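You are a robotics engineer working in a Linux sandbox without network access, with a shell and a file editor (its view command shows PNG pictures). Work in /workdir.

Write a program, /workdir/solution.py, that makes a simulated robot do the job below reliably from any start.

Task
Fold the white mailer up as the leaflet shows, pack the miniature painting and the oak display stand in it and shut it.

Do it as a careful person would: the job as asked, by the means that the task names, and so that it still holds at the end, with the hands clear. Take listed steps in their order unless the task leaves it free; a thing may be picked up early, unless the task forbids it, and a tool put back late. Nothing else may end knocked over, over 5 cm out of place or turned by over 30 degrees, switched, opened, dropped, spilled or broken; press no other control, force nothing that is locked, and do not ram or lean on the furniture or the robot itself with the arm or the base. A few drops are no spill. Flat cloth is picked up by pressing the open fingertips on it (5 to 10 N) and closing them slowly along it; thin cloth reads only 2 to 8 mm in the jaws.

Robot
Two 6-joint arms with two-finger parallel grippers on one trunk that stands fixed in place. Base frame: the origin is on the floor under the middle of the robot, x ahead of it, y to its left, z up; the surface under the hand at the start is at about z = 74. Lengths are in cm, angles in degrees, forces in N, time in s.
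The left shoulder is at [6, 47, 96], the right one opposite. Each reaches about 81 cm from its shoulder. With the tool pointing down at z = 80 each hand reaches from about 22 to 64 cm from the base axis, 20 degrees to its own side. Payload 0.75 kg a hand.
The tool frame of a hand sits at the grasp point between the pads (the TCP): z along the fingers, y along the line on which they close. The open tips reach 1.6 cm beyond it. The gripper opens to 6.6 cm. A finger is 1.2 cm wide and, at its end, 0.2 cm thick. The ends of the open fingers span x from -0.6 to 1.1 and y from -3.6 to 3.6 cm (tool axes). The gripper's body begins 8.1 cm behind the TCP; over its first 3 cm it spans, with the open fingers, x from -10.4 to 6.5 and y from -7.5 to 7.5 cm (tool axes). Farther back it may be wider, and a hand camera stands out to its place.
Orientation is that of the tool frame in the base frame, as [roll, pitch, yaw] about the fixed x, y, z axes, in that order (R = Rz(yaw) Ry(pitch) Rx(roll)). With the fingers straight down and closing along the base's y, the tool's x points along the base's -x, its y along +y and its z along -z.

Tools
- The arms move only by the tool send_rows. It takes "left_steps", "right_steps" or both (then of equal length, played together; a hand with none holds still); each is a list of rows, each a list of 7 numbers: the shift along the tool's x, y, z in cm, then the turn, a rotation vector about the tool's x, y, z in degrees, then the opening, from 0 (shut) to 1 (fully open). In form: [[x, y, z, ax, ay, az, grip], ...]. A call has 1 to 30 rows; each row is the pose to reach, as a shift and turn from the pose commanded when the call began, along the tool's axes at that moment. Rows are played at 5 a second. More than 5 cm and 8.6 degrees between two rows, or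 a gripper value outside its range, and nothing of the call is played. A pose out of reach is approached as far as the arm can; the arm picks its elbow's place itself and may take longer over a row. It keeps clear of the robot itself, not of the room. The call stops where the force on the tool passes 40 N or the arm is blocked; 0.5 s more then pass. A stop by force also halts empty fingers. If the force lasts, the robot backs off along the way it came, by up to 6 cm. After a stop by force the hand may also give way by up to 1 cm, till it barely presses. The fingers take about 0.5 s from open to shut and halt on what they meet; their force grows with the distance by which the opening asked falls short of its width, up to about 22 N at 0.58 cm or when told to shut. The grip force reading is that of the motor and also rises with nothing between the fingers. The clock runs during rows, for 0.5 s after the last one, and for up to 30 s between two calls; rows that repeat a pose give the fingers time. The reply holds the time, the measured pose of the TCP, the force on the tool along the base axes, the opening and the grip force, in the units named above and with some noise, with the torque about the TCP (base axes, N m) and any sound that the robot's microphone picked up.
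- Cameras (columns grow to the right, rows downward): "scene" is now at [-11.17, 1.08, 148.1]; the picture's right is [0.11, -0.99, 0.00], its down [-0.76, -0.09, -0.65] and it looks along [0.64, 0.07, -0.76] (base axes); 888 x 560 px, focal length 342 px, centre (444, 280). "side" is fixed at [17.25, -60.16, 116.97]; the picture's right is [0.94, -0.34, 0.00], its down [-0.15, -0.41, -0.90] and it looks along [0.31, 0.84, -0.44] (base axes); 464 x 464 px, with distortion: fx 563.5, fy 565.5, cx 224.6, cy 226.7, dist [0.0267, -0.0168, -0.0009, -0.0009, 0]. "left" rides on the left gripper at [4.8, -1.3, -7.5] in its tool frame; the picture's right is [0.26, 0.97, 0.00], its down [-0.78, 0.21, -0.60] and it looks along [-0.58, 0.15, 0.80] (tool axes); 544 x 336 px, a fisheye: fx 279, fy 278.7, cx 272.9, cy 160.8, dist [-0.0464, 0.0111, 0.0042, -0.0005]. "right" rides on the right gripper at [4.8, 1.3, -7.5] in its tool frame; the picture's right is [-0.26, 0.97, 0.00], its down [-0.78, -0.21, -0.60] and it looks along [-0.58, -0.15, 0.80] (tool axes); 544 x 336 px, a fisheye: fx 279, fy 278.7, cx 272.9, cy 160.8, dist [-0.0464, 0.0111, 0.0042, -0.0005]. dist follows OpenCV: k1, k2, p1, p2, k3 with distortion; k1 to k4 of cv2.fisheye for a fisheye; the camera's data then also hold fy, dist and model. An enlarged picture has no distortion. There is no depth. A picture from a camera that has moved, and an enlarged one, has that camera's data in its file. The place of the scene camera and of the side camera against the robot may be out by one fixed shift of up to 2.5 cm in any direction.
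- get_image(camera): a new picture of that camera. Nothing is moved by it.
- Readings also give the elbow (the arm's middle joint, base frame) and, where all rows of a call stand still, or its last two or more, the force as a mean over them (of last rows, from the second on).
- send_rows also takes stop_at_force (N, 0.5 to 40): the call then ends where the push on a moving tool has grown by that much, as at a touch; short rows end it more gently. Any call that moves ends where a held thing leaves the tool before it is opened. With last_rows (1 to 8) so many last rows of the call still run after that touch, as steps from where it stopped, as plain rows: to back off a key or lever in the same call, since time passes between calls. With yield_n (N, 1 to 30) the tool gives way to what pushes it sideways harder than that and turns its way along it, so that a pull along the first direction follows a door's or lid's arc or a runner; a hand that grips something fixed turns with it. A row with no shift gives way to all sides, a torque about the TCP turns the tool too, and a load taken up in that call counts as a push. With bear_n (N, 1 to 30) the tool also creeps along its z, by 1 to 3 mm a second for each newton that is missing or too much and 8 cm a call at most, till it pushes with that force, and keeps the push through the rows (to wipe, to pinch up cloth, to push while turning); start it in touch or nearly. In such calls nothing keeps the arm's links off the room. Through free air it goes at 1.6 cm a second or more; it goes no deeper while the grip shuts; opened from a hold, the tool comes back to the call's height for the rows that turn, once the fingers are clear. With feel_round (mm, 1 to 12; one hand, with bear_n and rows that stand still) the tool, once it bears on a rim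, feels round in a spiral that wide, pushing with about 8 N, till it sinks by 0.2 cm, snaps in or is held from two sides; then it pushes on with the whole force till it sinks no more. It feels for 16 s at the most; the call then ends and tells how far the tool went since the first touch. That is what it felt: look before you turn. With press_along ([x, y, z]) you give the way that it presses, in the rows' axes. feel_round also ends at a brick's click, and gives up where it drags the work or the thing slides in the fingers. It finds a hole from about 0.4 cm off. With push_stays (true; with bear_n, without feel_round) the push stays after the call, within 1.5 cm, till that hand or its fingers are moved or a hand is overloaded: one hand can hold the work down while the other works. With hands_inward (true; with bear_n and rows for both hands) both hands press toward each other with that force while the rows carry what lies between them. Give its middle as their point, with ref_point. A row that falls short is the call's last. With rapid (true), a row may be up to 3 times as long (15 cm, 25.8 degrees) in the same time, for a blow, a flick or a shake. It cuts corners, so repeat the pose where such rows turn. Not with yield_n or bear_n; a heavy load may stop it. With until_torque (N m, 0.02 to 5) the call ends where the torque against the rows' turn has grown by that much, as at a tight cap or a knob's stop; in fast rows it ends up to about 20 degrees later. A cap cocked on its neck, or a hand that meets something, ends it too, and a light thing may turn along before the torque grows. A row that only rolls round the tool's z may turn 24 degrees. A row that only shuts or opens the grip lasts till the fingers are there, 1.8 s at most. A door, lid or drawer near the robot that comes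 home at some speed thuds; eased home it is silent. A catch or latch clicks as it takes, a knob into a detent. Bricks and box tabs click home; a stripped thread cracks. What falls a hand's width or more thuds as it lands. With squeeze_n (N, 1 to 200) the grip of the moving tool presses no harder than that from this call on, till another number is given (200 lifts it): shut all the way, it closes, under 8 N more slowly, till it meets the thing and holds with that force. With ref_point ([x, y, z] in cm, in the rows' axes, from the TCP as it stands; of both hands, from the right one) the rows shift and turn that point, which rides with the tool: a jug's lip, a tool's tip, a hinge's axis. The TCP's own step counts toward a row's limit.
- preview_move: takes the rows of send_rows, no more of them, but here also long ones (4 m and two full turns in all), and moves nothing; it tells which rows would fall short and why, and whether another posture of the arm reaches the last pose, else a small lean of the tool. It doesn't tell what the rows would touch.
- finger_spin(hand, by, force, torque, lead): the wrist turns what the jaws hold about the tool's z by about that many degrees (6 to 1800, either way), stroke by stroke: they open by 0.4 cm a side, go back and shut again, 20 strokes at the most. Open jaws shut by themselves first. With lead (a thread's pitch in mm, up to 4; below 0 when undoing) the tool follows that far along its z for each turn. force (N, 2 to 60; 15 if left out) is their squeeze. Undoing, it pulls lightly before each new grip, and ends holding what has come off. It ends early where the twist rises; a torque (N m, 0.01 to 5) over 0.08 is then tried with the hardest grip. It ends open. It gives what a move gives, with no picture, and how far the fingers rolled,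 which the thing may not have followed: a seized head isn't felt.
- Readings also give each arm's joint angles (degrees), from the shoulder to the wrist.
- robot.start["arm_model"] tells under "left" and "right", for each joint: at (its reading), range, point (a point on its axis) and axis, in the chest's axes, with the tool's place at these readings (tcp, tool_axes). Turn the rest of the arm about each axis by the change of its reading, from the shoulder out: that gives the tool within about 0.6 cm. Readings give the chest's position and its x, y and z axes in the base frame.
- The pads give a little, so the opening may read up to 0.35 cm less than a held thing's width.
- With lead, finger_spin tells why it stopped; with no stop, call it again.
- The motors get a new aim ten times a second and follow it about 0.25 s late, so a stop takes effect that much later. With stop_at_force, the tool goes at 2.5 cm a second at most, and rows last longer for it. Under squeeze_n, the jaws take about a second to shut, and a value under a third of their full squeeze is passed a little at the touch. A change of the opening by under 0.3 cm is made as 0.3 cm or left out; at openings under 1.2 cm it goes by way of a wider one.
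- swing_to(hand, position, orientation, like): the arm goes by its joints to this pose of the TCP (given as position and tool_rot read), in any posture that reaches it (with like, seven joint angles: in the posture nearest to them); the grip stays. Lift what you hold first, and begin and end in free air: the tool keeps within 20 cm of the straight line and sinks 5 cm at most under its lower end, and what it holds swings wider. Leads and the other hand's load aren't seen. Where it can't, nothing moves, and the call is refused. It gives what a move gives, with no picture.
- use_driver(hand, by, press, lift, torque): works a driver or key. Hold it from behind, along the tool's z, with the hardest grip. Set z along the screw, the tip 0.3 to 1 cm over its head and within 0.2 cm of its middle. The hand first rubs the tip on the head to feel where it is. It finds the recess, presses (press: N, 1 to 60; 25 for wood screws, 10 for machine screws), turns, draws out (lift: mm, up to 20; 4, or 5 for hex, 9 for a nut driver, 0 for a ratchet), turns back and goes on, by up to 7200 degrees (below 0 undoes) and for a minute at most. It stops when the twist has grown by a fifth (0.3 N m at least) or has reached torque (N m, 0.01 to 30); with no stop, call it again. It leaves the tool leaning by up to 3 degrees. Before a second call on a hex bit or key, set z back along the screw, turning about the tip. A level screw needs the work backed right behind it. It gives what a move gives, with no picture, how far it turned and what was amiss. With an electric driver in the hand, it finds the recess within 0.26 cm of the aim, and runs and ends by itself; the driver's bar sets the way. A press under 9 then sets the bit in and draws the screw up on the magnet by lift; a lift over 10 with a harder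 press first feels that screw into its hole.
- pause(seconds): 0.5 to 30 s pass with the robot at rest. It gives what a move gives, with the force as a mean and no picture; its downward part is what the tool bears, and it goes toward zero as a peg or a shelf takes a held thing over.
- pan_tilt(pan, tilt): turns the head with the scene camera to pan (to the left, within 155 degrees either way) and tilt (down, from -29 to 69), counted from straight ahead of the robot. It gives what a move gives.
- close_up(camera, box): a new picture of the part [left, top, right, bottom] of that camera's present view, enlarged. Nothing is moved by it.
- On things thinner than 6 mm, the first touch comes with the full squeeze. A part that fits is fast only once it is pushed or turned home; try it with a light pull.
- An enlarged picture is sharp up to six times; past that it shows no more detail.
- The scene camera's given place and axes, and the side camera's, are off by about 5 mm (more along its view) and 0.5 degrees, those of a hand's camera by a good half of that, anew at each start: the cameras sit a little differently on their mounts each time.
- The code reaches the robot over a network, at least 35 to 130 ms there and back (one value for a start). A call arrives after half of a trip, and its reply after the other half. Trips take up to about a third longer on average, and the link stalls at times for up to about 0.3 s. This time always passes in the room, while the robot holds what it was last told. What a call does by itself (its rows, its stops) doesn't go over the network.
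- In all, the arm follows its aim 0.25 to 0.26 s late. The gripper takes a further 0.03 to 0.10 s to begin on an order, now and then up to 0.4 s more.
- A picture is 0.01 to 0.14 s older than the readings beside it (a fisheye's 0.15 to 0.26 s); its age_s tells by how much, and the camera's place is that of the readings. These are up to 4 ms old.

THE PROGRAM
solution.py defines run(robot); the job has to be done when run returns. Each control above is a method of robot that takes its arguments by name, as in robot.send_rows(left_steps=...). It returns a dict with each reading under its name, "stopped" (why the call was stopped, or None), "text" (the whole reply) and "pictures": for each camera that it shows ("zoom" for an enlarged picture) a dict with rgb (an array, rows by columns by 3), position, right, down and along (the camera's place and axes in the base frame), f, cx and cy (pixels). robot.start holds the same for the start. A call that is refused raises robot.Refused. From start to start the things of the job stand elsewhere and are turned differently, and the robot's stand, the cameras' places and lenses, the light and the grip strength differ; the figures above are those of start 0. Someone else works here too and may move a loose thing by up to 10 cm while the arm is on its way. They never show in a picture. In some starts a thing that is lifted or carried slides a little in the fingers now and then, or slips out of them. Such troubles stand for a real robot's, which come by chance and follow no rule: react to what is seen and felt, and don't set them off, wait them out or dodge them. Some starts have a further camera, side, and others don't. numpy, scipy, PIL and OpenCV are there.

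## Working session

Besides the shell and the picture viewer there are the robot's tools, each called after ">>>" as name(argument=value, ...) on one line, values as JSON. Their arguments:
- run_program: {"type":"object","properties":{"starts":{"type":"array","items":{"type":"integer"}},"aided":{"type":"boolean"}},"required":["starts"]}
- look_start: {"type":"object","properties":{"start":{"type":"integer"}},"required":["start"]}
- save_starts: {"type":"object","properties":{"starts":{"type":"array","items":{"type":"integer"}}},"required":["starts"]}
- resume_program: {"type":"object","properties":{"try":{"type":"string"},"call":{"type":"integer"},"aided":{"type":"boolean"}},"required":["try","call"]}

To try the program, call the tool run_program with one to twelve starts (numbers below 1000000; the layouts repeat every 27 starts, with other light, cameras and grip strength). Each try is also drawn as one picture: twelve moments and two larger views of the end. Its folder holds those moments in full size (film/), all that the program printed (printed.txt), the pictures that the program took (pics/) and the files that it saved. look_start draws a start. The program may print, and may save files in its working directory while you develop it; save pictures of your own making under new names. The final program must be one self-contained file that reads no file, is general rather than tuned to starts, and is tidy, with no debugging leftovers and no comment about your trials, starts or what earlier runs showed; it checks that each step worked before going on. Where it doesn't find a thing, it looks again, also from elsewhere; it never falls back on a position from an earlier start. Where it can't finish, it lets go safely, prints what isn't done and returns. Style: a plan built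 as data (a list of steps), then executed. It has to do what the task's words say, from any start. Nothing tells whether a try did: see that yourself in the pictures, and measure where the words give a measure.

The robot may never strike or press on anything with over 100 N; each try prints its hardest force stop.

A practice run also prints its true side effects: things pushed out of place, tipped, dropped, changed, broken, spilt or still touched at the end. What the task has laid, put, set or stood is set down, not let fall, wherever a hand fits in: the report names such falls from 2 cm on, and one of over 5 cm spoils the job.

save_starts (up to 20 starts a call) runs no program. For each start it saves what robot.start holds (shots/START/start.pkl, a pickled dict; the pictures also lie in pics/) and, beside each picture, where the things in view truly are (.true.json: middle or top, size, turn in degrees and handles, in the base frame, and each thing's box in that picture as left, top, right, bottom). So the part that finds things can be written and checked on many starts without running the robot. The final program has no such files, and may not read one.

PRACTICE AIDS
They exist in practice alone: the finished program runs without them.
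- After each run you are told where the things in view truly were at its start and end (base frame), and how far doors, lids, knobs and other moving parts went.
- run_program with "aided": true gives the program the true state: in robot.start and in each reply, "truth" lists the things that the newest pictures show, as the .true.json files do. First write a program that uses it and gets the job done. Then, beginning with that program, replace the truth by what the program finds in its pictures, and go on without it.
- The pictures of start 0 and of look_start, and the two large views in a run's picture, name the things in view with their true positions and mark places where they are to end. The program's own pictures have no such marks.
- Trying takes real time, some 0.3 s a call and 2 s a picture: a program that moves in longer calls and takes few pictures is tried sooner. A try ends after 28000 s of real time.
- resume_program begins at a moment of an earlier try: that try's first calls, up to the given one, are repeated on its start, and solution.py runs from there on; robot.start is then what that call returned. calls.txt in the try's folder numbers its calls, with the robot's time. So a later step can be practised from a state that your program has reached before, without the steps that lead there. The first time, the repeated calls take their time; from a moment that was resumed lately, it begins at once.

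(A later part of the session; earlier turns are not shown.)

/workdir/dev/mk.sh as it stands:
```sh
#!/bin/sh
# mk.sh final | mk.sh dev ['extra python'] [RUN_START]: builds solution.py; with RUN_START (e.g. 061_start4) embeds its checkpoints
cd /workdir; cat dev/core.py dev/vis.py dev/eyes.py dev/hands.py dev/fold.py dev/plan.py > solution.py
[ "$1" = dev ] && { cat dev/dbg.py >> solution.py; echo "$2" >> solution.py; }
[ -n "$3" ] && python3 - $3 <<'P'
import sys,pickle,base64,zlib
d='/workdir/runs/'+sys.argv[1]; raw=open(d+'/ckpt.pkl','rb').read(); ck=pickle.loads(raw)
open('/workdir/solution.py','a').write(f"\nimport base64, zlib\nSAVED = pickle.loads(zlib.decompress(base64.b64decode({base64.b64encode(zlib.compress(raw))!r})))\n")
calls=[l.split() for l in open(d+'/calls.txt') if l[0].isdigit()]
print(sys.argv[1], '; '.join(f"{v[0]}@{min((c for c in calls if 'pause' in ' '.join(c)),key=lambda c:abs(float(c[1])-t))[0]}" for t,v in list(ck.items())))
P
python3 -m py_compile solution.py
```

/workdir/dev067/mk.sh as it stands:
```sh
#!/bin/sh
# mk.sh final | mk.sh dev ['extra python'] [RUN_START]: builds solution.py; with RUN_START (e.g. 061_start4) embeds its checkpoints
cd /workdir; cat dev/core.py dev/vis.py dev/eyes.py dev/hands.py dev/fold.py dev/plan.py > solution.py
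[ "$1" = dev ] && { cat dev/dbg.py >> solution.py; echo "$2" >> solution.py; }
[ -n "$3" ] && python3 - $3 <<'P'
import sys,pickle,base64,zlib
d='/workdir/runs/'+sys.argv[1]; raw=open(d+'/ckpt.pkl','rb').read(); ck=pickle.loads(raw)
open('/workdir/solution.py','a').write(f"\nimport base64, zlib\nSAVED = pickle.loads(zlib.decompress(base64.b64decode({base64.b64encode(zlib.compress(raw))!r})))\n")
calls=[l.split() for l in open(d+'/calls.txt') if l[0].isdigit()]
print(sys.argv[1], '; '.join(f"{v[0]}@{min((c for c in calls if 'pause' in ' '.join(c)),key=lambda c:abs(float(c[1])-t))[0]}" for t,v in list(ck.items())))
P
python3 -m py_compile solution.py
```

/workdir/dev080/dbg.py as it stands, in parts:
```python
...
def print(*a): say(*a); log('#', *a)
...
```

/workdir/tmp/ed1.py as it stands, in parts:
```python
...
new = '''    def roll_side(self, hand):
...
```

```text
truly, at the end (base frame, cm): white mailer middle [38.3, 4.2, 74.1], turned -88.0 degrees; miniature painting middle [38.6, 6.9, 75.2], turned -178.0 degrees; white mailer inside top [38.7, 4.2, 74.3], turned -88.0 degrees; oak display stand middle [39.6, 0.9, 75.1], turned 2.0 degrees; white mailer left wall top middle [38.0, 13.2, 80.1], turned to 79.5 degrees (shut 90.0, open 0.0); white mailer left outer wall middle [38.0, 13.5, 77.1], turned to 89.6 degrees (shut 90.0, open 0.0); white mailer left inner wall middle [38.0, 12.8, 77.3], turned to 99.7 degrees (shut 90.0, open 0.0); white mailer left front ear middle [34.8, 13.1, 77.0], turned to 89.5 degrees (shut 90.0, open 0.0); white mailer left back ear middle [41.1, 13.3, 76.9], turned to 89.5 degrees (shut 90.0, open 0.0); white mailer left lid wing middle [38.1, 12.1, 77.7], turned to 96.3 degrees (shut 90.0, open 0.0); white mailer right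 wall top middle [38.5, -4.8, 80.1], turned to 80.3 degrees (shut 90.0, open 0.0); white mailer right outer wall middle [38.5, -5.2, 77.1], turned to 89.6 degrees (shut 90.0, open 0.0); white mailer right front ear middle [35.3, -4.9, 77.0], turned to 89.5 degrees (shut 90.0, open 0.0); white mailer right inner wall middle [38.5, -4.5, 77.3], turned to 99.0 degrees (shut 90.0, open 0.0); white mailer right lid wing middle [38.5, -3.8, 77.7], turned to 96.6 degrees (shut 90.0, open 0.0); white mailer right back ear middle [41.6, -4.7, 76.9], turned to 89.5 degrees (shut 90.0, open 0.0)
truly, parts that move: white mailer right back ear turns from 90 (shut) to 0 (open) degrees: 0 at the start, -1.2 to 135.4 on the way, 89.5 at the end; white mailer right wall top turns from 90 (shut) to 0 (open) degrees: 0 at the start, -0.2 to 98.1 on the way, 80.3 at the end; white mailer right outer wall turns from 90 (shut) to 0 (open) degrees: -0 at the start, -0.1 to 90.4 on the way, 89.6 at the end; white mailer right inner wall turns from 90 (shut) to 0 (open) degrees: 0 at the start, 0 to 106.3 on the way, 99 at the end; white mailer right lid wing turns from 90 (shut) to 0 (open) degrees: 0 at the start, 0 to 161.2 on the way, 96.6 at the end; white mailer right front ear turns from 90 (shut) to 0 (open) degrees: -0 at the start, -6.7 to 142.7 on the way, 89.5 at the end; white mailer back wall turns from 90 (shut) to 0 (open) degrees: -0 at the start, -0 to 139.3 on the way, 91.3 at the end; white mailer lid turns from 90 (shut) to 0 (open) degrees: -0 at the start, -1.9 to 91.1 on the way, 91.1 at the end
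Try 1 to lift the front wall off the table: the front is at 1 degrees
Try 1 to fold and lock the left side: the front and back walls do not stay upright
Try 2 to fold and lock the left side: the front and back walls do not stand upright
The mailer is folded, packed and shut.

start 2310: the program ran to its end; ended at 1383 s after 698 calls; force stops 0; side effects: none; picture: runs/080_start2310/film.png
truly, at the start (base frame, cm): white mailer middle [30.6, 12.6, 74.1], turned -104.0 degrees; miniature painting middle [35.2, 47.1, 74.9], turned 132.0 degrees; white mailer inside top [31.0, 12.5, 74.3], turned -104.0 degrees; oak display stand middle [38.4, -13.4, 74.8], turned -101.0 degrees; white mailer right back ear middle [36.1, -0.5, 74.1], turned to 0.0 degrees (shut 90.0, open 0.0); white mailer right outer wall middle [27.7, 0.7, 74.1], turned to -0.0 degrees (shut 90.0, open 0.0); white mailer right wall top middle [26.9, -2.5, 74.1], turned to 0.0 degrees (shut 90.0, open 0.0); white mailer right lid wing middle [44.8, -1.5, 74.1], turned to 0.0 degrees (shut 90.0, open 0.0); white mailer back wall middle [39.0, 10.6, 74.1], turned to -0.0 degrees (shut 90.0, open 0.0); white mailer right inner wall middle [26.2, -5.7, 74.1], turned to 0.0 degrees (shut 90.0, open 0.0); white mailer lid middle [47.2, 8.6, 74.1], turned to -0.0 degrees (shut 90.0, open 0.0); white mailer right front ear middle [19.6, 3.4, 74.1], turned to -0.0 degrees (shut 90.0, open 0.0); white mailer front wall middle [22.3, 14.6, 74.1], turned to 0.0 degrees (shut 90.0, open 0.0); white mailer left inner wall middle [35.0, 30.9, 74.1], turned to 0.0 degrees (shut 90.0, open 0.0); white mailer tuck flap middle [55.0, 6.7, 74.1], turned to -0.0 degrees (shut 90.0, open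 0.0); white mailer left wall top middle [34.3, 27.8, 74.1], turned to 0.0 degrees (shut 90.0, open 0.0)
truly, at the end (base frame, cm): white mailer middle [38.4, 4.8, 74.1], turned -90.0 degrees; miniature painting middle [38.8, 7.7, 75.2], turned 0.0 degrees; white mailer inside top [38.8, 4.8, 74.3], turned -90.0 degrees; oak display stand middle [39.5, 1.5, 75.1], turned -179.0 degrees; white mailer left wall top middle [38.4, 13.8, 80.1], turned to 79.8 degrees (shut 90.0, open 0.0); white mailer left outer wall middle [38.4, 14.1, 77.1], turned to 89.6 degrees (shut 90.0, open 0.0); white mailer left front ear middle [35.2, 13.8, 77.0], turned to 89.5 degrees (shut 90.0, open 0.0); white mailer left inner wall middle [38.4, 13.4, 77.3], turned to 99.4 degrees (shut 90.0, open 0.0); white mailer left lid wing middle [38.5, 12.7, 77.7], turned to 95.9 degrees (shut 90.0, open 0.0); white mailer left back ear middle [41.5, 13.8, 76.9], turned to 89.5 degrees (shut 90.0, open 0.0); white mailer right wall top middle [38.4, -4.3, 80.1], turned to 80.2 degrees (shut 90.0, open 0.0); white mailer right outer wall middle [38.4, -4.6, 77.1], turned to 89.6 degrees (shut 90.0, open 0.0); white mailer right front ear middle [35.2, -4.3, 77.0], turned to 89.5 degrees (shut 90.0, open 0.0); white mailer right inner wall middle [38.4, -3.9, 77.3], turned to 99.0 degrees (shut 90.0, open 0.0); white mailer right lid wing middle [38.4, -3.3, 77.7], turned to 95.0 degrees (shut 90.0, open 0.0); white mailer right back ear middle [41.5, -4.3, 76.9], turned to 89.5 degrees (shut 90.0, open 0.0)
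truly, parts that move: white mailer right back ear turns from 90 (shut) to 0 (open) degrees: 0 at the start, -1.3 to 139.4 on the way, 89.5 at the end; white mailer right outer wall turns from 90 (shut) to 0 (open) degrees: -0 at the start, -0 to 90.4 on the way, 89.6 at the end; white mailer right wall top turns from 90 (shut) to 0 (open) degrees: 0 at the start, -0.1 to 98.8 on the way, 80.2 at the end; white mailer right lid wing turns from 90 (shut) to 0 (open) degrees: 0 at the start, 0 to 158.7 on the way, 95 at the end; white mailer back wall turns from 90 (shut) to 0 (open) degrees: -0 at the start, -0 to 138.5 on the way, 91.2 at the end; white mailer right inner wall turns from 90 (shut) to 0 (open) degrees: 0 at the start, 0 to 109.4 on the way, 99 at the end; white mailer lid turns from 90 (shut) to 0 (open) degrees: -0 at the start, -2.2 to 91.2 on the way, 91.2 at the end; white mailer right front ear turns from 90 (shut) to 0 (open) degrees: -0 at the start, -6.3 to 145.6 on the way, 89.5 at the end
Try 1 to move the stand clear of the folding: the oak display stand is not where it was
Try 1 to raise the front wall: the front is at 49 degrees
The mailer is folded, packed and shut.
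```

```bash
cd /workdir; ls runs/080_start2001 runs/080_start2001/film; head -70 runs/080_start2001/calls.txt | cut -c1-150 | tail -38; grep -n -i "stop\|force" runs/080_start2001/calls.txt | head
```

```text
runs/080_start2001:
calls.txt
film
film.png
pics
printed.txt
solution.py

runs/080_start2001/film:
00_0s.png
01_43s.png
02_82s.png
03_141s.png
04_204s.png
05_315s.png
06_438s.png
07_650s.png
08_761s.png
09_940s.png
10_1104s.png
11_1357s.png
33 37.4 s send_rows
34 38.7 s pause
35 38.8 s get_image
36 43.0 s send_rows
37 44.1 s pause
38 44.2 s get_image
39 47.4 s send_rows
40 48.5 s pause
41 48.6 s get_image
42 50.8 s send_rows
43 50.9 s close_up
44 52.1 s swing_to
45 52.9 s swing_to
46 53.0 s close_up
47 55.3 s send_rows
48 56.3 s send_rows
49 57.4 s pause
50 57.4 s get_image
51 58.7 s send_rows
52 59.8 s pause
53 59.9 s get_image
54 60.7 s send_rows
55 62.1 s send_rows
56 63.5 s send_rows
57 64.6 s pause
58 65.6 s send_rows
59 70.8 s send_rows
60 72.1 s send_rows
61 72.9 s send_rows
62 74.3 s swing_to
63 75.0 s swing_to
64 76.2 s send_rows
65 77.8 s send_rows
66 79.0 s send_rows
67 80.0 s send_rows
68 81.9 s swing_to
69 82.8 s swing_to
70 82.9 s close_up
```

View /workdir/runs/080_start2001/film.png

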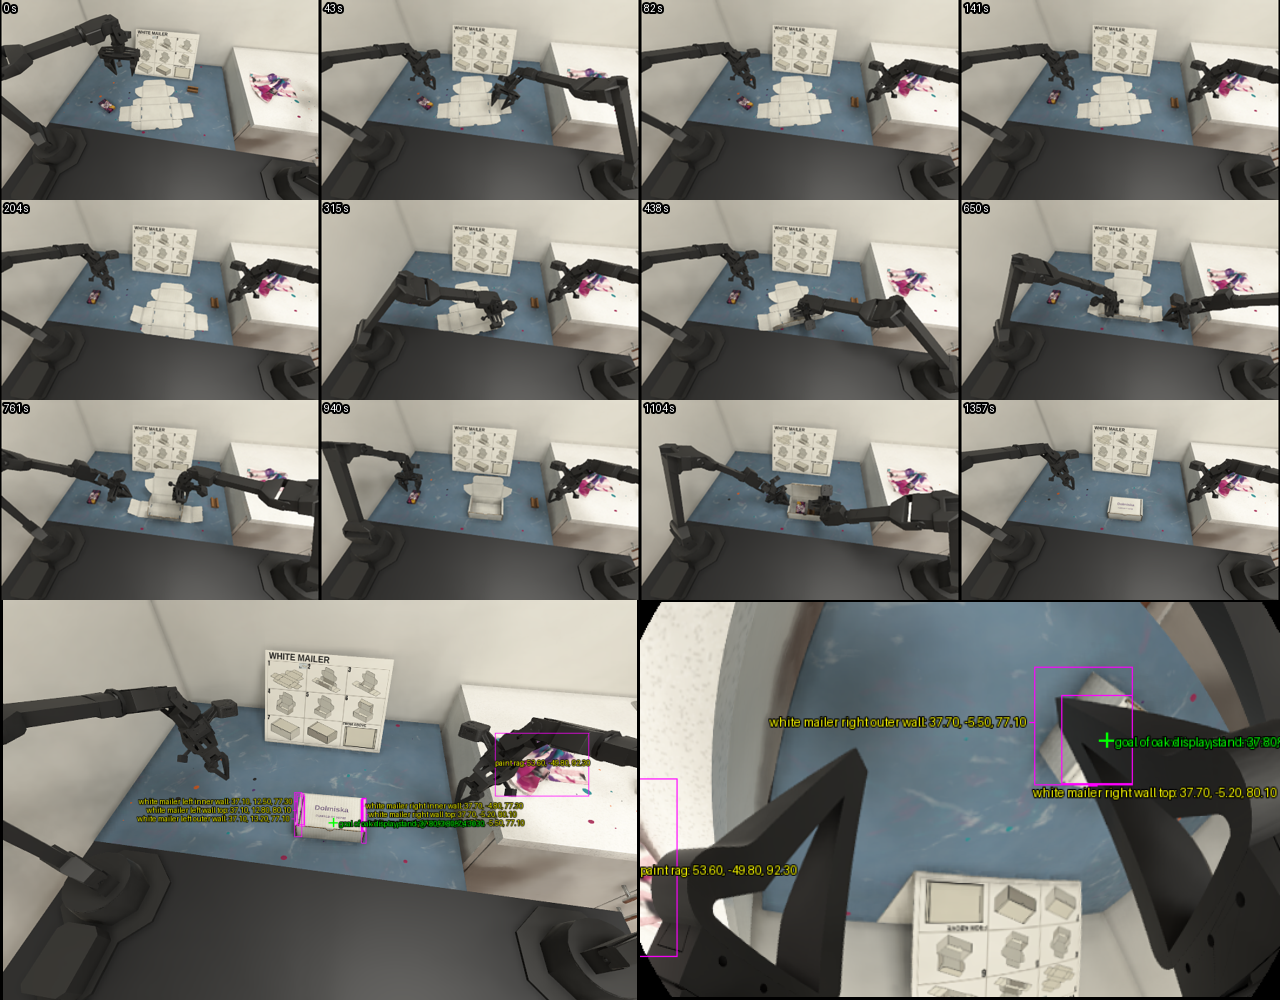

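```bash
cd /workdir && sh dev/mk.sh dev 'UNTIL=3'
```

```text
(no output)
```

>>> run_program(starts=[2001,2169], aided=true)

```text
start 2001: the program ran to its end; ended at 113 s after 92 calls; force stops 0; side effects: none; picture: runs/081_start2001/film.png
truly, at the start (base frame, cm): white mailer middle [38.6, 10.6, 74.1], turned -77.0 degrees; miniature painting middle [37.7, 41.0, 74.9], turned -121.0 degrees; white mailer inside top [38.9, 10.7, 74.3], turned -77.0 degrees; oak display stand middle [60.1, -10.6, 74.8], turned 86.0 degrees; grey paint cup middle [45.0, -73.0, 94.6], turned 180.0 degrees; paint rag middle [53.6, -49.8, 92.3], its own corners [[53.4, -51.4, 91.4], [46.9, -59.9, 91.1], [40.6, -43.9, 91.6], [64.3, -41.1, 91.3]], 49% lying open; white mailer left outer wall middle [35.8, 22.6, 74.1], turned to -0.0 degrees (shut 90.0, open 0.0); white mailer left wall top middle [35.1, 25.8, 74.1], turned to 0.0 degrees (shut 90.0, open 0.0); white mailer left inner wall middle [34.4, 28.9, 74.1], turned to 0.0 degrees (shut 90.0, open 0.0); white mailer left front ear middle [27.7, 19.9, 74.1], turned to -0.0 degrees (shut 90.0, open 0.0); white mailer left back ear middle [44.2, 23.7, 74.1], turned to 0.0 degrees (shut 90.0, open 0.0); white mailer front wall middle [30.2, 8.7, 74.1], turned to 0.0 degrees (shut 90.0, open 0.0); white mailer back wall middle [47.0, 12.5, 74.1], turned to -0.0 degrees (shut 90.0, open 0.0); white mailer left lid wing middle [52.9, 24.5, 74.1], turned to 0.0 degrees (shut 90.0, open 0.0); white mailer lid middle [55.2, 14.4, 74.1], turned to -0.0 degrees (shut 90.0, open 0.0); white mailer right outer wall middle [41.3, -1.4, 74.1], turned to -0.0 degrees (shut 90.0, open 0.0)
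truly, at the end (base frame, cm): white mailer middle [38.6, 10.6, 74.1], turned -77.0 degrees; miniature painting middle [41.5, 49.5, 74.9], turned -179.0 degrees; white mailer inside top [38.9, 10.7, 74.3], turned -77.0 degrees; oak display stand middle [48.3, -25.5, 74.8], turned -2.0 degrees; white mailer left inner wall middle [34.4, 28.9, 74.1], turned to 0.0 degrees (shut 90.0, open 0.0); white mailer left wall top middle [35.1, 25.8, 74.1], turned to 0.0 degrees (shut 90.0, open 0.0); white mailer left outer wall middle [35.8, 22.6, 74.1], turned to -0.0 degrees (shut 90.0, open 0.0); white mailer left back ear middle [44.2, 23.7, 74.1], turned to 0.0 degrees (shut 90.0, open 0.0); white mailer left front ear middle [27.7, 19.9, 74.1], turned to -0.0 degrees (shut 90.0, open 0.0); white mailer left lid wing middle [52.9, 24.5, 74.1], turned to 0.0 degrees (shut 90.0, open 0.0); paint rag middle [53.6, -49.8, 92.3], its own corners [[53.4, -51.4, 91.4], [46.9, -59.9, 91.1], [40.6, -43.9, 91.6], [64.3, -41.1, 91.3]], 49% lying open; white mailer right inner wall middle [42.8, -7.7, 74.1], turned to 0.0 degrees (shut 90.0, open 0.0); white mailer back wall middle [47.0, 12.5, 74.1], turned to -0.0 degrees (shut 90.0, open 0.0); white mailer right wall top middle [42.0, -4.6, 74.1], turned to 0.0 degrees (shut 90.0, open 0.0); white mailer front wall middle [30.2, 8.7, 74.1], turned to 0.0 degrees (shut 90.0, open 0.0); white mailer right front ear middle [32.9, -2.5, 74.1], turned to -0.0 degrees (shut 90.0, open 0.0)
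truly, parts that move: white mailer left outer wall turns from 90 (shut) to 0 (open) degrees: -0 at the start, -0 to -0 on the way, -0 at the end; white mailer left wall top turns from 90 (shut) to 0 (open) degrees: 0 at the start, 0 to 0 on the way, 0 at the end; white mailer left inner wall turns from 90 (shut) to 0 (open) degrees: 0 at the start, 0 to 0 on the way, 0 at the end; white mailer left front ear turns from 90 (shut) to 0 (open) degrees: -0 at the start, -0 to -0 on the way, -0 at the end; white mailer left back ear turns from 90 (shut) to 0 (open) degrees: 0 at the start, 0 to 0 on the way, 0 at the end; white mailer front wall turns from 90 (shut) to 0 (open) degrees: 0 at the start, 0 to 0 on the way, 0 at the end; white mailer back wall turns from 90 (shut) to 0 (open) degrees: -0 at the start, -0 to -0 on the way, -0 at the end; white mailer left lid wing turns from 90 (shut) to 0 (open) degrees: 0 at the start, 0 to 0 on the way, 0 at the end
All done.

start 2169: the program ran to its end; ended at 110 s after 92 calls; force stops 0; side effects: none; picture: runs/081_start2169/film.png
truly, at the start (base frame, cm): white mailer middle [32.0, 18.6, 74.1], turned -113.0 degrees; miniature painting middle [31.8, 50.0, 74.9], turned 41.0 degrees; white mailer inside top [32.3, 18.5, 74.3], turned -113.0 degrees; oak display stand middle [44.6, -12.9, 74.8], turned 137.0 degrees; white mailer right wall top middle [25.9, 4.3, 74.1], turned to 0.0 degrees (shut 90.0, open 0.0); white mailer right outer wall middle [27.2, 7.3, 74.1], turned to -0.0 degrees (shut 90.0, open 0.0); white mailer right inner wall middle [24.7, 1.3, 74.1], turned to 0.0 degrees (shut 90.0, open 0.0); white mailer right back ear middle [35.3, 4.8, 74.1], turned to 0.0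 degrees (shut 90.0, open 0.0); white mailer right front ear middle [19.7, 11.3, 74.1], turned to -0.0 degrees (shut 90.0, open 0.0); white mailer right lid wing middle [43.7, 2.4, 74.1], turned to 0.0 degrees (shut 90.0, open 0.0); white mailer back wall middle [39.9, 15.3, 74.1], turned to -0.0 degrees (shut 90.0, open 0.0); white mailer front wall middle [24.1, 22.0, 74.1], turned to 0.0 degrees (shut 90.0, open 0.0); white mailer lid middle [47.7, 12.0, 74.1], turned to -0.0 degrees (shut 90.0, open 0.0); white mailer left inner wall middle [39.3, 36.0, 74.1], turned to 0.0 degrees (shut 90.0, open 0.0); white mailer left wall top middle [38.0, 33.0, 74.1], turned to 0.0 degrees (shut 90.0, open 0.0); white mailer left outer wall middle [36.7, 30.0, 74.1], turned to -0.0 degrees (shut 90.0, open 0.0)
truly, at the end (base frame, cm): white mailer middle [32.0, 18.6, 74.1], turned -113.0 degrees; miniature painting middle [41.7, 49.8, 74.9], turned 1.0 degrees; white mailer inside top [32.3, 18.5, 74.3], turned -113.0 degrees; oak display stand middle [47.7, -25.0, 74.8], turned -180.0 degrees; white mailer left outer wall middle [36.7, 30.0, 74.1], turned to -0.0 degrees (shut 90.0, open 0.0); white mailer left wall top middle [38.0, 33.0, 74.1], turned to 0.0 degrees (shut 90.0, open 0.0); white mailer left inner wall middle [39.3, 36.0, 74.1], turned to 0.0 degrees (shut 90.0, open 0.0); white mailer left front ear middle [28.6, 32.5, 74.1], turned to -0.0 degrees (shut 90.0, open 0.0); white mailer left back ear middle [44.2, 25.9, 74.1], turned to 0.0 degrees (shut 90.0, open 0.0); white mailer front wall middle [24.1, 22.0, 74.1], turned to 0.0 degrees (shut 90.0, open 0.0); paint rag middle [48.6, -49.8, 92.3], its own corners [[48.4, -51.4, 91.4], [41.8, -59.9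, 91.1], [35.6, -44.0, 91.6], [59.3, -41.1, 91.3]], 49% lying open; white mailer back wall middle [39.9, 15.3, 74.1], turned to -0.0 degrees (shut 90.0, open 0.0); white mailer left lid wing middle [51.8, 21.5, 74.1], turned to 0.0 degrees (shut 90.0, open 0.0); white mailer lid middle [47.7, 12.0, 74.1], turned to -0.0 degrees (shut 90.0, open 0.0); white mailer right outer wall middle [27.2, 7.3, 74.1], turned to -0.0 degrees (shut 90.0, open 0.0); white mailer right front ear middle [19.7, 11.3, 74.1], turned to -0.0 degrees (shut 90.0, open 0.0)
truly, parts that move: white mailer right wall top turns from 90 (shut) to 0 (open) degrees: 0 at the start, 0 to 0 on the way, 0 at the end; white mailer right outer wall turns from 90 (shut) to 0 (open) degrees: -0 at the start, -0 to -0 on the way, -0 at the end; white mailer right inner wall turns from 90 (shut) to 0 (open) degrees: 0 at the start, 0 to 0 on the way, 0 at the end; white mailer right back ear turns from 90 (shut) to 0 (open) degrees: 0 at the start, 0 to 0 on the way, 0 at the end; white mailer right front ear turns from 90 (shut) to 0 (open) degrees: -0 at the start, -0 to -0 on the way, -0 at the end; white mailer right lid wing turns from 90 (shut) to 0 (open) degrees: 0 at the start, 0 to 0 on the way, 0 at the end; white mailer back wall turns from 90 (shut) to 0 (open) degrees: -0 at the start, -0 to -0 on the way, -0 at the end; white mailer front wall turns from 90 (shut) to 0 (open) degrees: 0 at the start, 0 to 0 on the way, 0 at the end
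All done.
```

```bash
cd /workdir && cp tmp/final080.py solution.py; for s in 2001 2169; do awk '/^== 1/{p=1} p' runs/081_start$s/log.txt | cut -c1-190 | head -60; echo; done
```

```text
== 1 move the stand clear of the folding t=54
  spot#15 stand scene 60.16,-10.68,85.34 25 0.30 true 60.1,-10.6,74.8,86
58 take:2 r 28.51,13.72,10.52 m0.0,0.1,-0.2 gap6.59 g0 F4,-22,-0 
59 take:4 r 28.60,13.83,7.25 m-0.1,0.0,0.0 gap6.59 g0 F-1,7,5 
  spot#16 stand right 60.18,-11.18,85.13 40 0.48 true 60.1,-10.6,74.8,86
61 take:4 r 27.22,15.01,3.96 m0.1,-0.1,-0.1 gap6.59 g0 F6,-22,5 
  spot#17 stand right 60.17,-11.16,85.09 34 0.40 true 60.1,-10.6,74.8,86
63 take:9 r 26.45,15.43,2.38 m0.1,-0.0,-0.0 gap6.59 g0 F6,-25,6 
64 take:10 r 25.62,16.22,0.64 m-0.0,-0.1,-0.2 gap6.59 g0 F8,-28,7 
66 grip:2 r 25.54,15.97,0.46 m0.1,0.1,-0.0 gap4.21 g13 F2,-14,6 stand 59.9,-10.6,75.0,83 tilt3
68 rise:2 r 25.57,15.88,1.37 m0.0,0.2,0.6 gap4.21 g13 F-7,28,-9 stand 59.8,-10.7,75.9,83 tilt3
73 park:20 r 37.07,0.91,1.78 m-0.2,0.1,0.2 gap4.21 g13 F-6,13,-9 stand 48.0,-25.6,76.2,-3 tilt5
75 park:22 r 36.98,1.16,0.58 m-0.1,-0.1,-0.1 gap4.2 g16 F4,-11,10 stand 48.2,-25.5,75.0,-2 tilt5
76 let_go:2 r 37.43,1.20,0.73 m-0.4,-0.0,-0.2 gap6.47 g0 F4,-4,5 stand 48.3,-25.5,74.8,-2
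77 let_go:3 r 37.16,1.15,3.50 m-0.2,0.0,0.1 gap6.59 g0 F-2,7,-10 
78 rise:2 r 37.06,1.25,12.11 m-0.1,-0.1,-0.1 gap6.59 g0 F1,-2,-9 
81 aside:3 r 35.70,-10.91,19.12 m0.0,-0.1,-0.1 gap6.59 g0 F-4,15,-2 
  look#18 scene ok 410 1.00 err 0.00,-0.00,-0.01,-0.00,0.00,0.00 at 38.86,10.28,-77.30 off 0.3,-0.3,-0.3
== 2 move the painting clear of the folding t=83
  spot#19 painting scene 38.23,40.25,58.95 36 0.33 true 37.7,41.0,74.9,-121
89 take:2 l -29.43,6.11,11.45 m0.1,-0.1,-0.0 gap6.59 g0 F-0,-5,4 
90 take:4 l -29.42,5.93,8.45 m0.0,0.1,0.0 gap6.59 g0 F1,3,6 
  spot#20 painting left 38.36,40.49,59.08 53 0.54 true 37.7,41.0,74.9,-121
92 take:4 l -29.57,6.13,4.37 m-0.0,0.0,0.1 gap6.59 g0 F3,3,6 
  spot#21 painting left 38.37,40.47,59.33 56 0.55 true 37.7,41.0,74.9,-121
94 take:9 l -29.57,6.09,2.63 m0.0,0.1,0.0 gap6.59 g0 F0,5,5 
96 take:10 l -29.65,6.09,0.37 m0.1,0.1,0.1 gap6.59 g0 F-2,-3,6 
97 grip:2 l -29.54,6.13,0.34 m-0.0,0.0,0.1 gap4.91 g16 F2,4,-3 
99 rise:2 l -29.59,6.11,1.80 m0.0,0.0,0.1 gap4.91 g16 F-2,-4,-9 painting 37.7,41.1,76.4,-121
104 park:20 l -37.02,11.60,1.94 m-0.1,-0.0,0.0 gap4.91 g16 F-1,-14,3 painting 41.4,49.4,76.5,-179
105 park:22 l -37.11,11.66,0.48 m0.0,-0.1,-0.0 gap4.91 g16 F-0,-2,5 painting 41.5,49.5,75.1,-179 tilt1
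107 let_go:2 l -37.13,11.65,0.46 m0.0,0.0,0.0 gap6.59 g0 F1,4,0 painting 41.5,49.5,74.9,-179
108 let_go:3 l -37.19,11.69,3.43 m0.1,-0.0,0.0 gap6.59 g0 F-1,-4,-9 
109 rise:2 l -37.11,11.72,11.98 m-0.0,-0.1,0.0 gap6.59 g0 F-0,-1,-8 
111 aside:3 l -20.80,1.86,19.17 m-0.0,-0.1,-0.2 gap6.59 g0 F0,1,-7 
  look#22 scene ok 410 1.00 err -0.00,-0.00,-0.00,-0.00,0.00,0.00 at 38.86,10.28,-77.30 off 0.3,-0.3,-0.3
# All done.
end x=39 y=11 yaw=-77 tilt=0 Lout=-0 Ltop=0 Lin=0 LfE=-0 LbE=0 f=0 b=-0 LW=0 lid=-0 Rout=-0 tuck=-0 RfE=-0 RbE=0 Rin=0 Rtop=0 RW=0

== 1 move the stand clear of the folding t=55
  spot#15 stand scene 44.67,-13.59,136.77 20 0.24 true 44.6,-12.9,74.8,137
60 take:2 r 24.11,23.90,11.33 m-0.0,0.0,0.1 gap6.61 g0 F20,-9,-2 
61 take:4 r 23.88,23.95,8.40 m0.2,-0.0,0.1 gap6.61 g0 F-4,2,6 
  spot#16 stand right 44.86,-13.57,137.08 20 0.37 true 44.6,-12.9,74.8,137
63 take:4 r 24.00,24.07,4.38 m0.0,0.0,0.1 gap6.61 g0 F-6,2,5 
  spot#17 stand right 44.83,-13.58,137.33 37 0.69 true 44.6,-12.9,74.8,137
66 take:9 r 24.05,24.12,2.63 m-0.0,-0.1,0.0 gap6.61 g0 F-4,3,6 
67 take:10 r 23.94,24.08,0.45 m0.1,-0.0,-0.0 gap6.61 g0 F1,-1,5 
68 grip:2 r 24.12,24.11,0.44 m-0.1,-0.1,0.0 gap4.16 g16 F-11,6,1 
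70 rise:2 r 24.00,24.08,1.87 m0.0,-0.0,0.1 gap4.16 g16 F-9,5,-8 stand 44.6,-12.9,76.3,137 tilt1
73 park:20 r 33.75,31.57,1.74 m0.0,0.0,0.2 gap4.16 g16 F-15,13,-7 stand 47.7,-24.9,76.2,-180
75 park:22 r 33.84,31.58,0.45 m-0.0,0.0,-0.0 gap4.16 g15 F3,-3,4 stand 47.7,-25.0,74.9,-180
76 let_go:2 r 33.84,31.57,0.44 m-0.0,0.0,0.0 gap6.61 g0 F3,-5,-2 
77 let_go:3 r 33.90,31.57,3.39 m-0.1,0.0,0.1 gap6.61 g0 F2,-1,-9 
79 rise:2 r 33.89,31.63,12.00 m-0.1,-0.1,-0.0 gap6.61 g0 F2,-3,-8 
81 aside:3 r 39.74,21.19,19.10 m0.1,-0.1,-0.1 gap6.61 g0 F-12,11,1 
  look#18 scene ok 340 0.98 err -0.01,0.00,0.00,-0.00,0.00,-0.00 at 31.94,17.88,-112.75 off -0.1,-0.7,0.2
== 2 move the painting clear of the folding t=82
  spot#19 painting scene 31.62,48.95,39.53 47 0.43 true 31.8,50.0,74.9,41
87 take:2 l -28.72,-12.24,11.29 m0.2,-0.1,0.2 gap6.61 g0 F-1,2,7 
88 take:4 l -28.58,-12.41,8.42 m0.1,0.1,0.0 gap6.61 g0 F-1,4,8 
  spot#20 painting left 32.49,49.56,40.98 43 0.39 true 31.8,50.0,74.9,41
91 take:4 l -29.48,-11.68,4.56 m0.1,-0.1,-0.1 gap6.61 g0 F6,-10,4 
  spot#21 painting left 32.49,49.48,41.13 59 0.56 true 31.8,50.0,74.9,41
93 take:9 l -29.38,-11.62,2.75 m0.0,-0.1,-0.1 gap6.61 g0 F-3,3,6 
94 take:10 l -29.41,-11.62,0.43 m0.1,-0.1,0.0 gap6.61 g0 F-0,1,6 
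96 grip:2 l -29.37,-11.86,0.39 m0.0,0.2,0.1 gap4.91 g16 F-6,10,-3 
98 rise:2 l -29.39,-11.74,1.87 m0.0,0.0,0.1 gap4.91 g16 F0,-1,-10 painting 31.9,50.0,76.4,41
101 park:20 l -32.54,-3.07,1.72 m-0.0,0.3,0.2 gap4.91 g16 F6,-12,4 painting 41.1,49.8,76.3,2
102 park:22 l -32.74,-2.57,0.48 m0.2,-0.2,-0.0 gap4.91 g16 F-0,1,6 painting 41.7,49.8,75.0,1 tilt1
103 let_go:2 l -32.76,-2.58,0.47 m0.0,0.0,0.0 gap6.61 g0 F-2,3,-2 
104 let_go:3 l -32.80,-2.55,3.49 m0.1,-0.0,-0.0 gap6.61 g0 F1,-2,-9 
106 rise:2 l -32.81,-2.52,12.09 m0.1,-0.1,-0.1 gap6.61 g0 F1,-1,-9 
108 aside:3 l -13.74,-1.16,19.22 m0.1,-0.2,-0.2 gap6.61 g0 F0,-1,-9 
  look#22 scene ok 341 0.98 err -0.01,0.00,0.00,-0.00,-0.00,-0.00 at 31.94,17.89,-112.76 off -0.1,-0.7,0.2
# All done.
end x=32 y=19 yaw=-113 tilt=0 Rtop=0 Rout=-0 Rin=0 RbE=0 RfE=-0 RW=0 b=-0 f=0 lid=-0 Lin=0 Ltop=0 Lout=-0 LfE=-0 tuck=-0 LbE=0 LW=0
```

```bash
cd /workdir && sed -n 58,110p runs/080_start2169/calls.txt | cut -c1-120 | tr '\n' ';'; echo; ls runs/080_start2169/pics | head -70 | tr '\n' ' '; python3 - <<'P'
from PIL import Image
import glob
ims=[]
for d in sorted(glob.glob('/workdir/runs/080_*')):
    f=sorted(glob.glob(d+'/film/*.png'))[-1]; im=Image.open(f).convert('RGB'); ims.append((d,im))
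print(ims[0][1].size)
W=Image.new('RGB',(4*400,3*300))
from PIL import ImageDraw
for i,(d,im) in enumerate(ims):
    w,h=im.size; c=im.crop((int(w*.51)-100,int(h*.54)-75,int(w*.51)+100,int(h*.54)+75)).resize((400,300),Image.LANCZOS); ImageDraw.Draw(c).text((5,5),d[-4:],fill='red'); W.paste(c,(i%4*400,i//4*300))
W.save('/workdir/tmp/ends080.png')
P
```

```text
58 69.0 s send_rows;59 72.0 s send_rows;60 73.2 s send_rows;61 74.4 s send_rows;62 75.6 s send_rows;63 77.0 s send_rows;64 79.2 s send_rows;65 79.4 s close_up;66 80.6 s swing_to;67 81.5 s swing_to;68 81.6 s close_up;69 84.8 s send_rows;70 85.8 s send_rows;71 86.9 s pause;72 87.0 s get_image;73 88.3 s send_rows;74 89.3 s pause;75 89.5 s get_image;76 90.3 s send_rows;77 91.8 s send_rows;78 93.2 s send_rows;79 94.2 s pause;80 95.2 s send_rows;81 98.3 s send_rows;82 99.2 s swing_to;83 100.0 s swing_to;84 101.0 s send_rows;85 102.3 s send_rows;86 103.7 s send_rows;87 104.7 s send_rows;88 105.7 s send_rows;89 106.9 s swing_to;90 107.7 s swing_to;91 107.8 s close_up;92 109.1 s swing_to;93 109.9 s swing_to;94 110.0 s close_up;95 113.2 s send_rows;96 114.2 s send_rows;97 115.3 s pause;98 115.4 s get_image;99 116.6 s send_rows;100 117.7 s pause;101 117.8 s get_image;102 118.8 s send_rows;103 120.2 s send_rows;104 121.6 s send_rows;105 122.7 s pause;106 123.7 s send_rows;107 126.6 s send_rows;108 127.8 s send_rows;109 129.1 s send_rows;110 130.3 s send_rows;
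000_left.json 000_left.png 000_right.json 000_right.png 000_scene.json 000_scene.png 000_side.json 000_side.png 007_scene.json 007_scene.png 009_left.json 009_left.png 011_right.json 011_right.png 014_zoom.json 014_zoom.png 015_zoom.json 015_zoom.png 020_left.json 020_left.png 024_left.json 024_left.png 028_left.json 028_left.png 031_left.json 031_left.png 037_right.json 037_right.png 041_right.json 041_right.png 045_right.json 045_right.png 049_right.json 049_right.png 051_zoom.json 051_zoom.png 054_zoom.json 054_zoom.png 059_right.json 059_right.png 062_right.json 062_right.png 077_zoom.json 077_zoom.png 080_zoom.json 080_zoom.png 085_left.json 085_left.png 088_left.json 088_left.png 107_zoom.json 107_zoom.png 111_zoom.json 111_zoom.png 115_left.json 115_left.png 119_left.json 119_left.png 133_zoom.json 133_zoom.png 139_left.json 139_left.png 149_zoom.json 149_zoom.png 154_left.json 154_left.png 168_zoom.json 168_zoom.png 175_right.json 175_right.png (640, 400)
```

View /workdir/tmp/ends080.png

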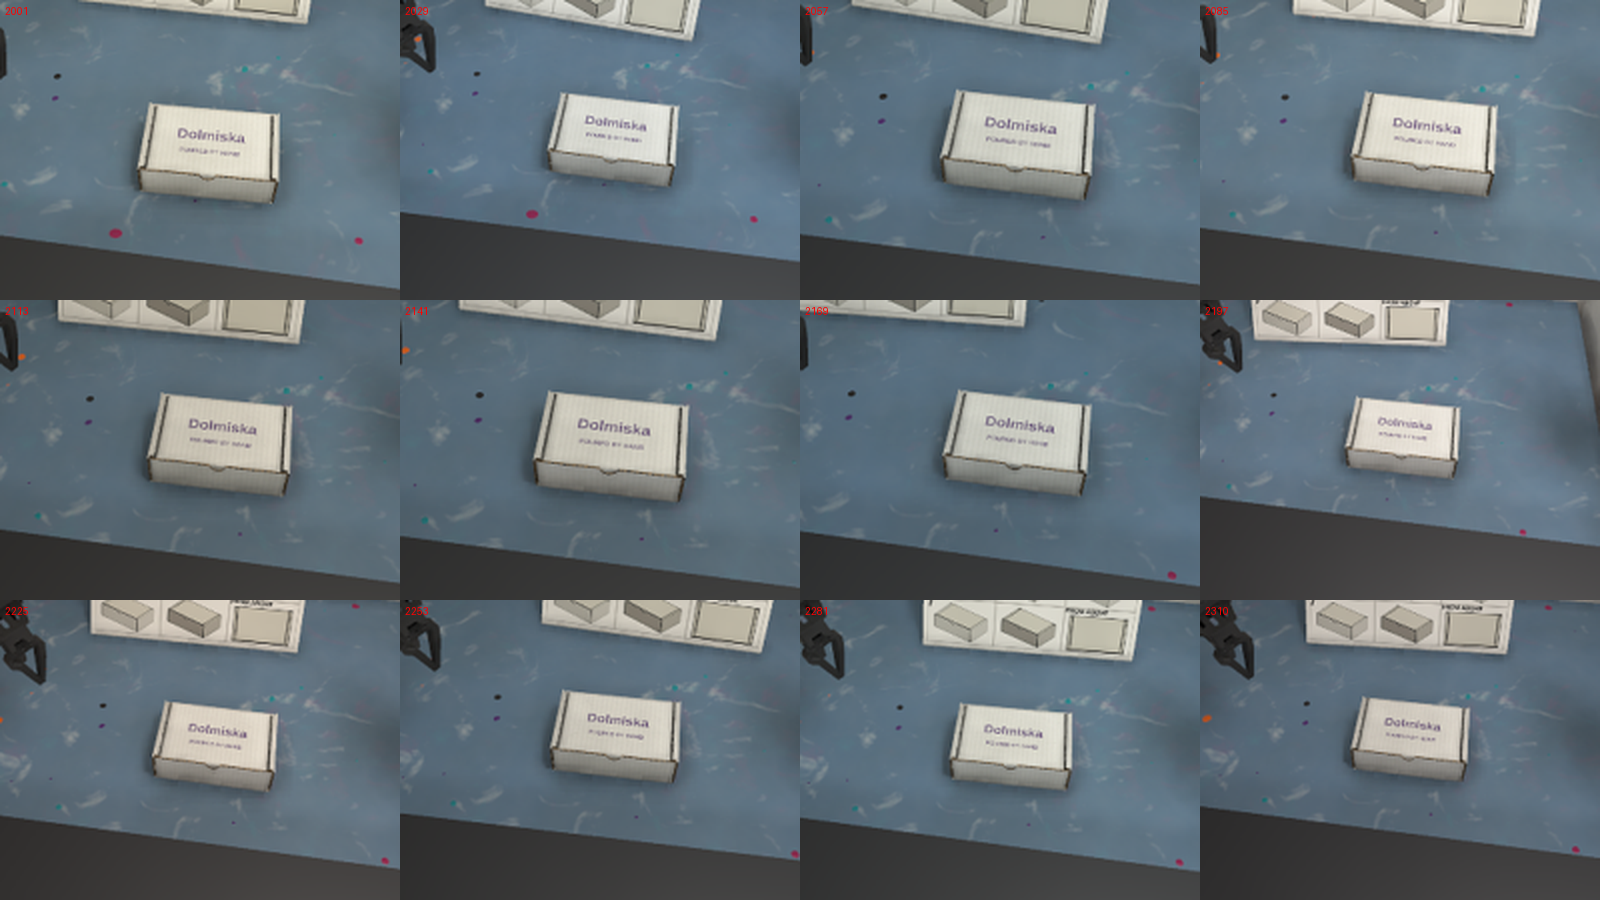

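```bash
cd /workdir && cmp solution.py runs/080_start2001/solution.py && echo same; grep -n -i -E "open\(|pickle|truth|debug|trial|TODO|import " solution.py; python3 -c "
for s in (3013,3041,3069,3097,3125,3153,3181,3209,3237,3265,3293,3321,3349,3377): print(s, s%27, end='; ')"
```

```text
same
7:import re
8:import warnings
9:from dataclasses import dataclass, field, replace
10:from functools import cached_property
11:from itertools import product
12:from typing import Callable
14:import cv2
15:import numpy as np
16:from scipy.spatial.transform import Rotation as Rot
3013 16; 3041 17; 3069 18; 3097 19; 3125 20; 3153 21; 3181 22; 3209 23; 3237 24; 3265 25; 3293 26; 3321 0; 3349 1; 3377 2; 
```

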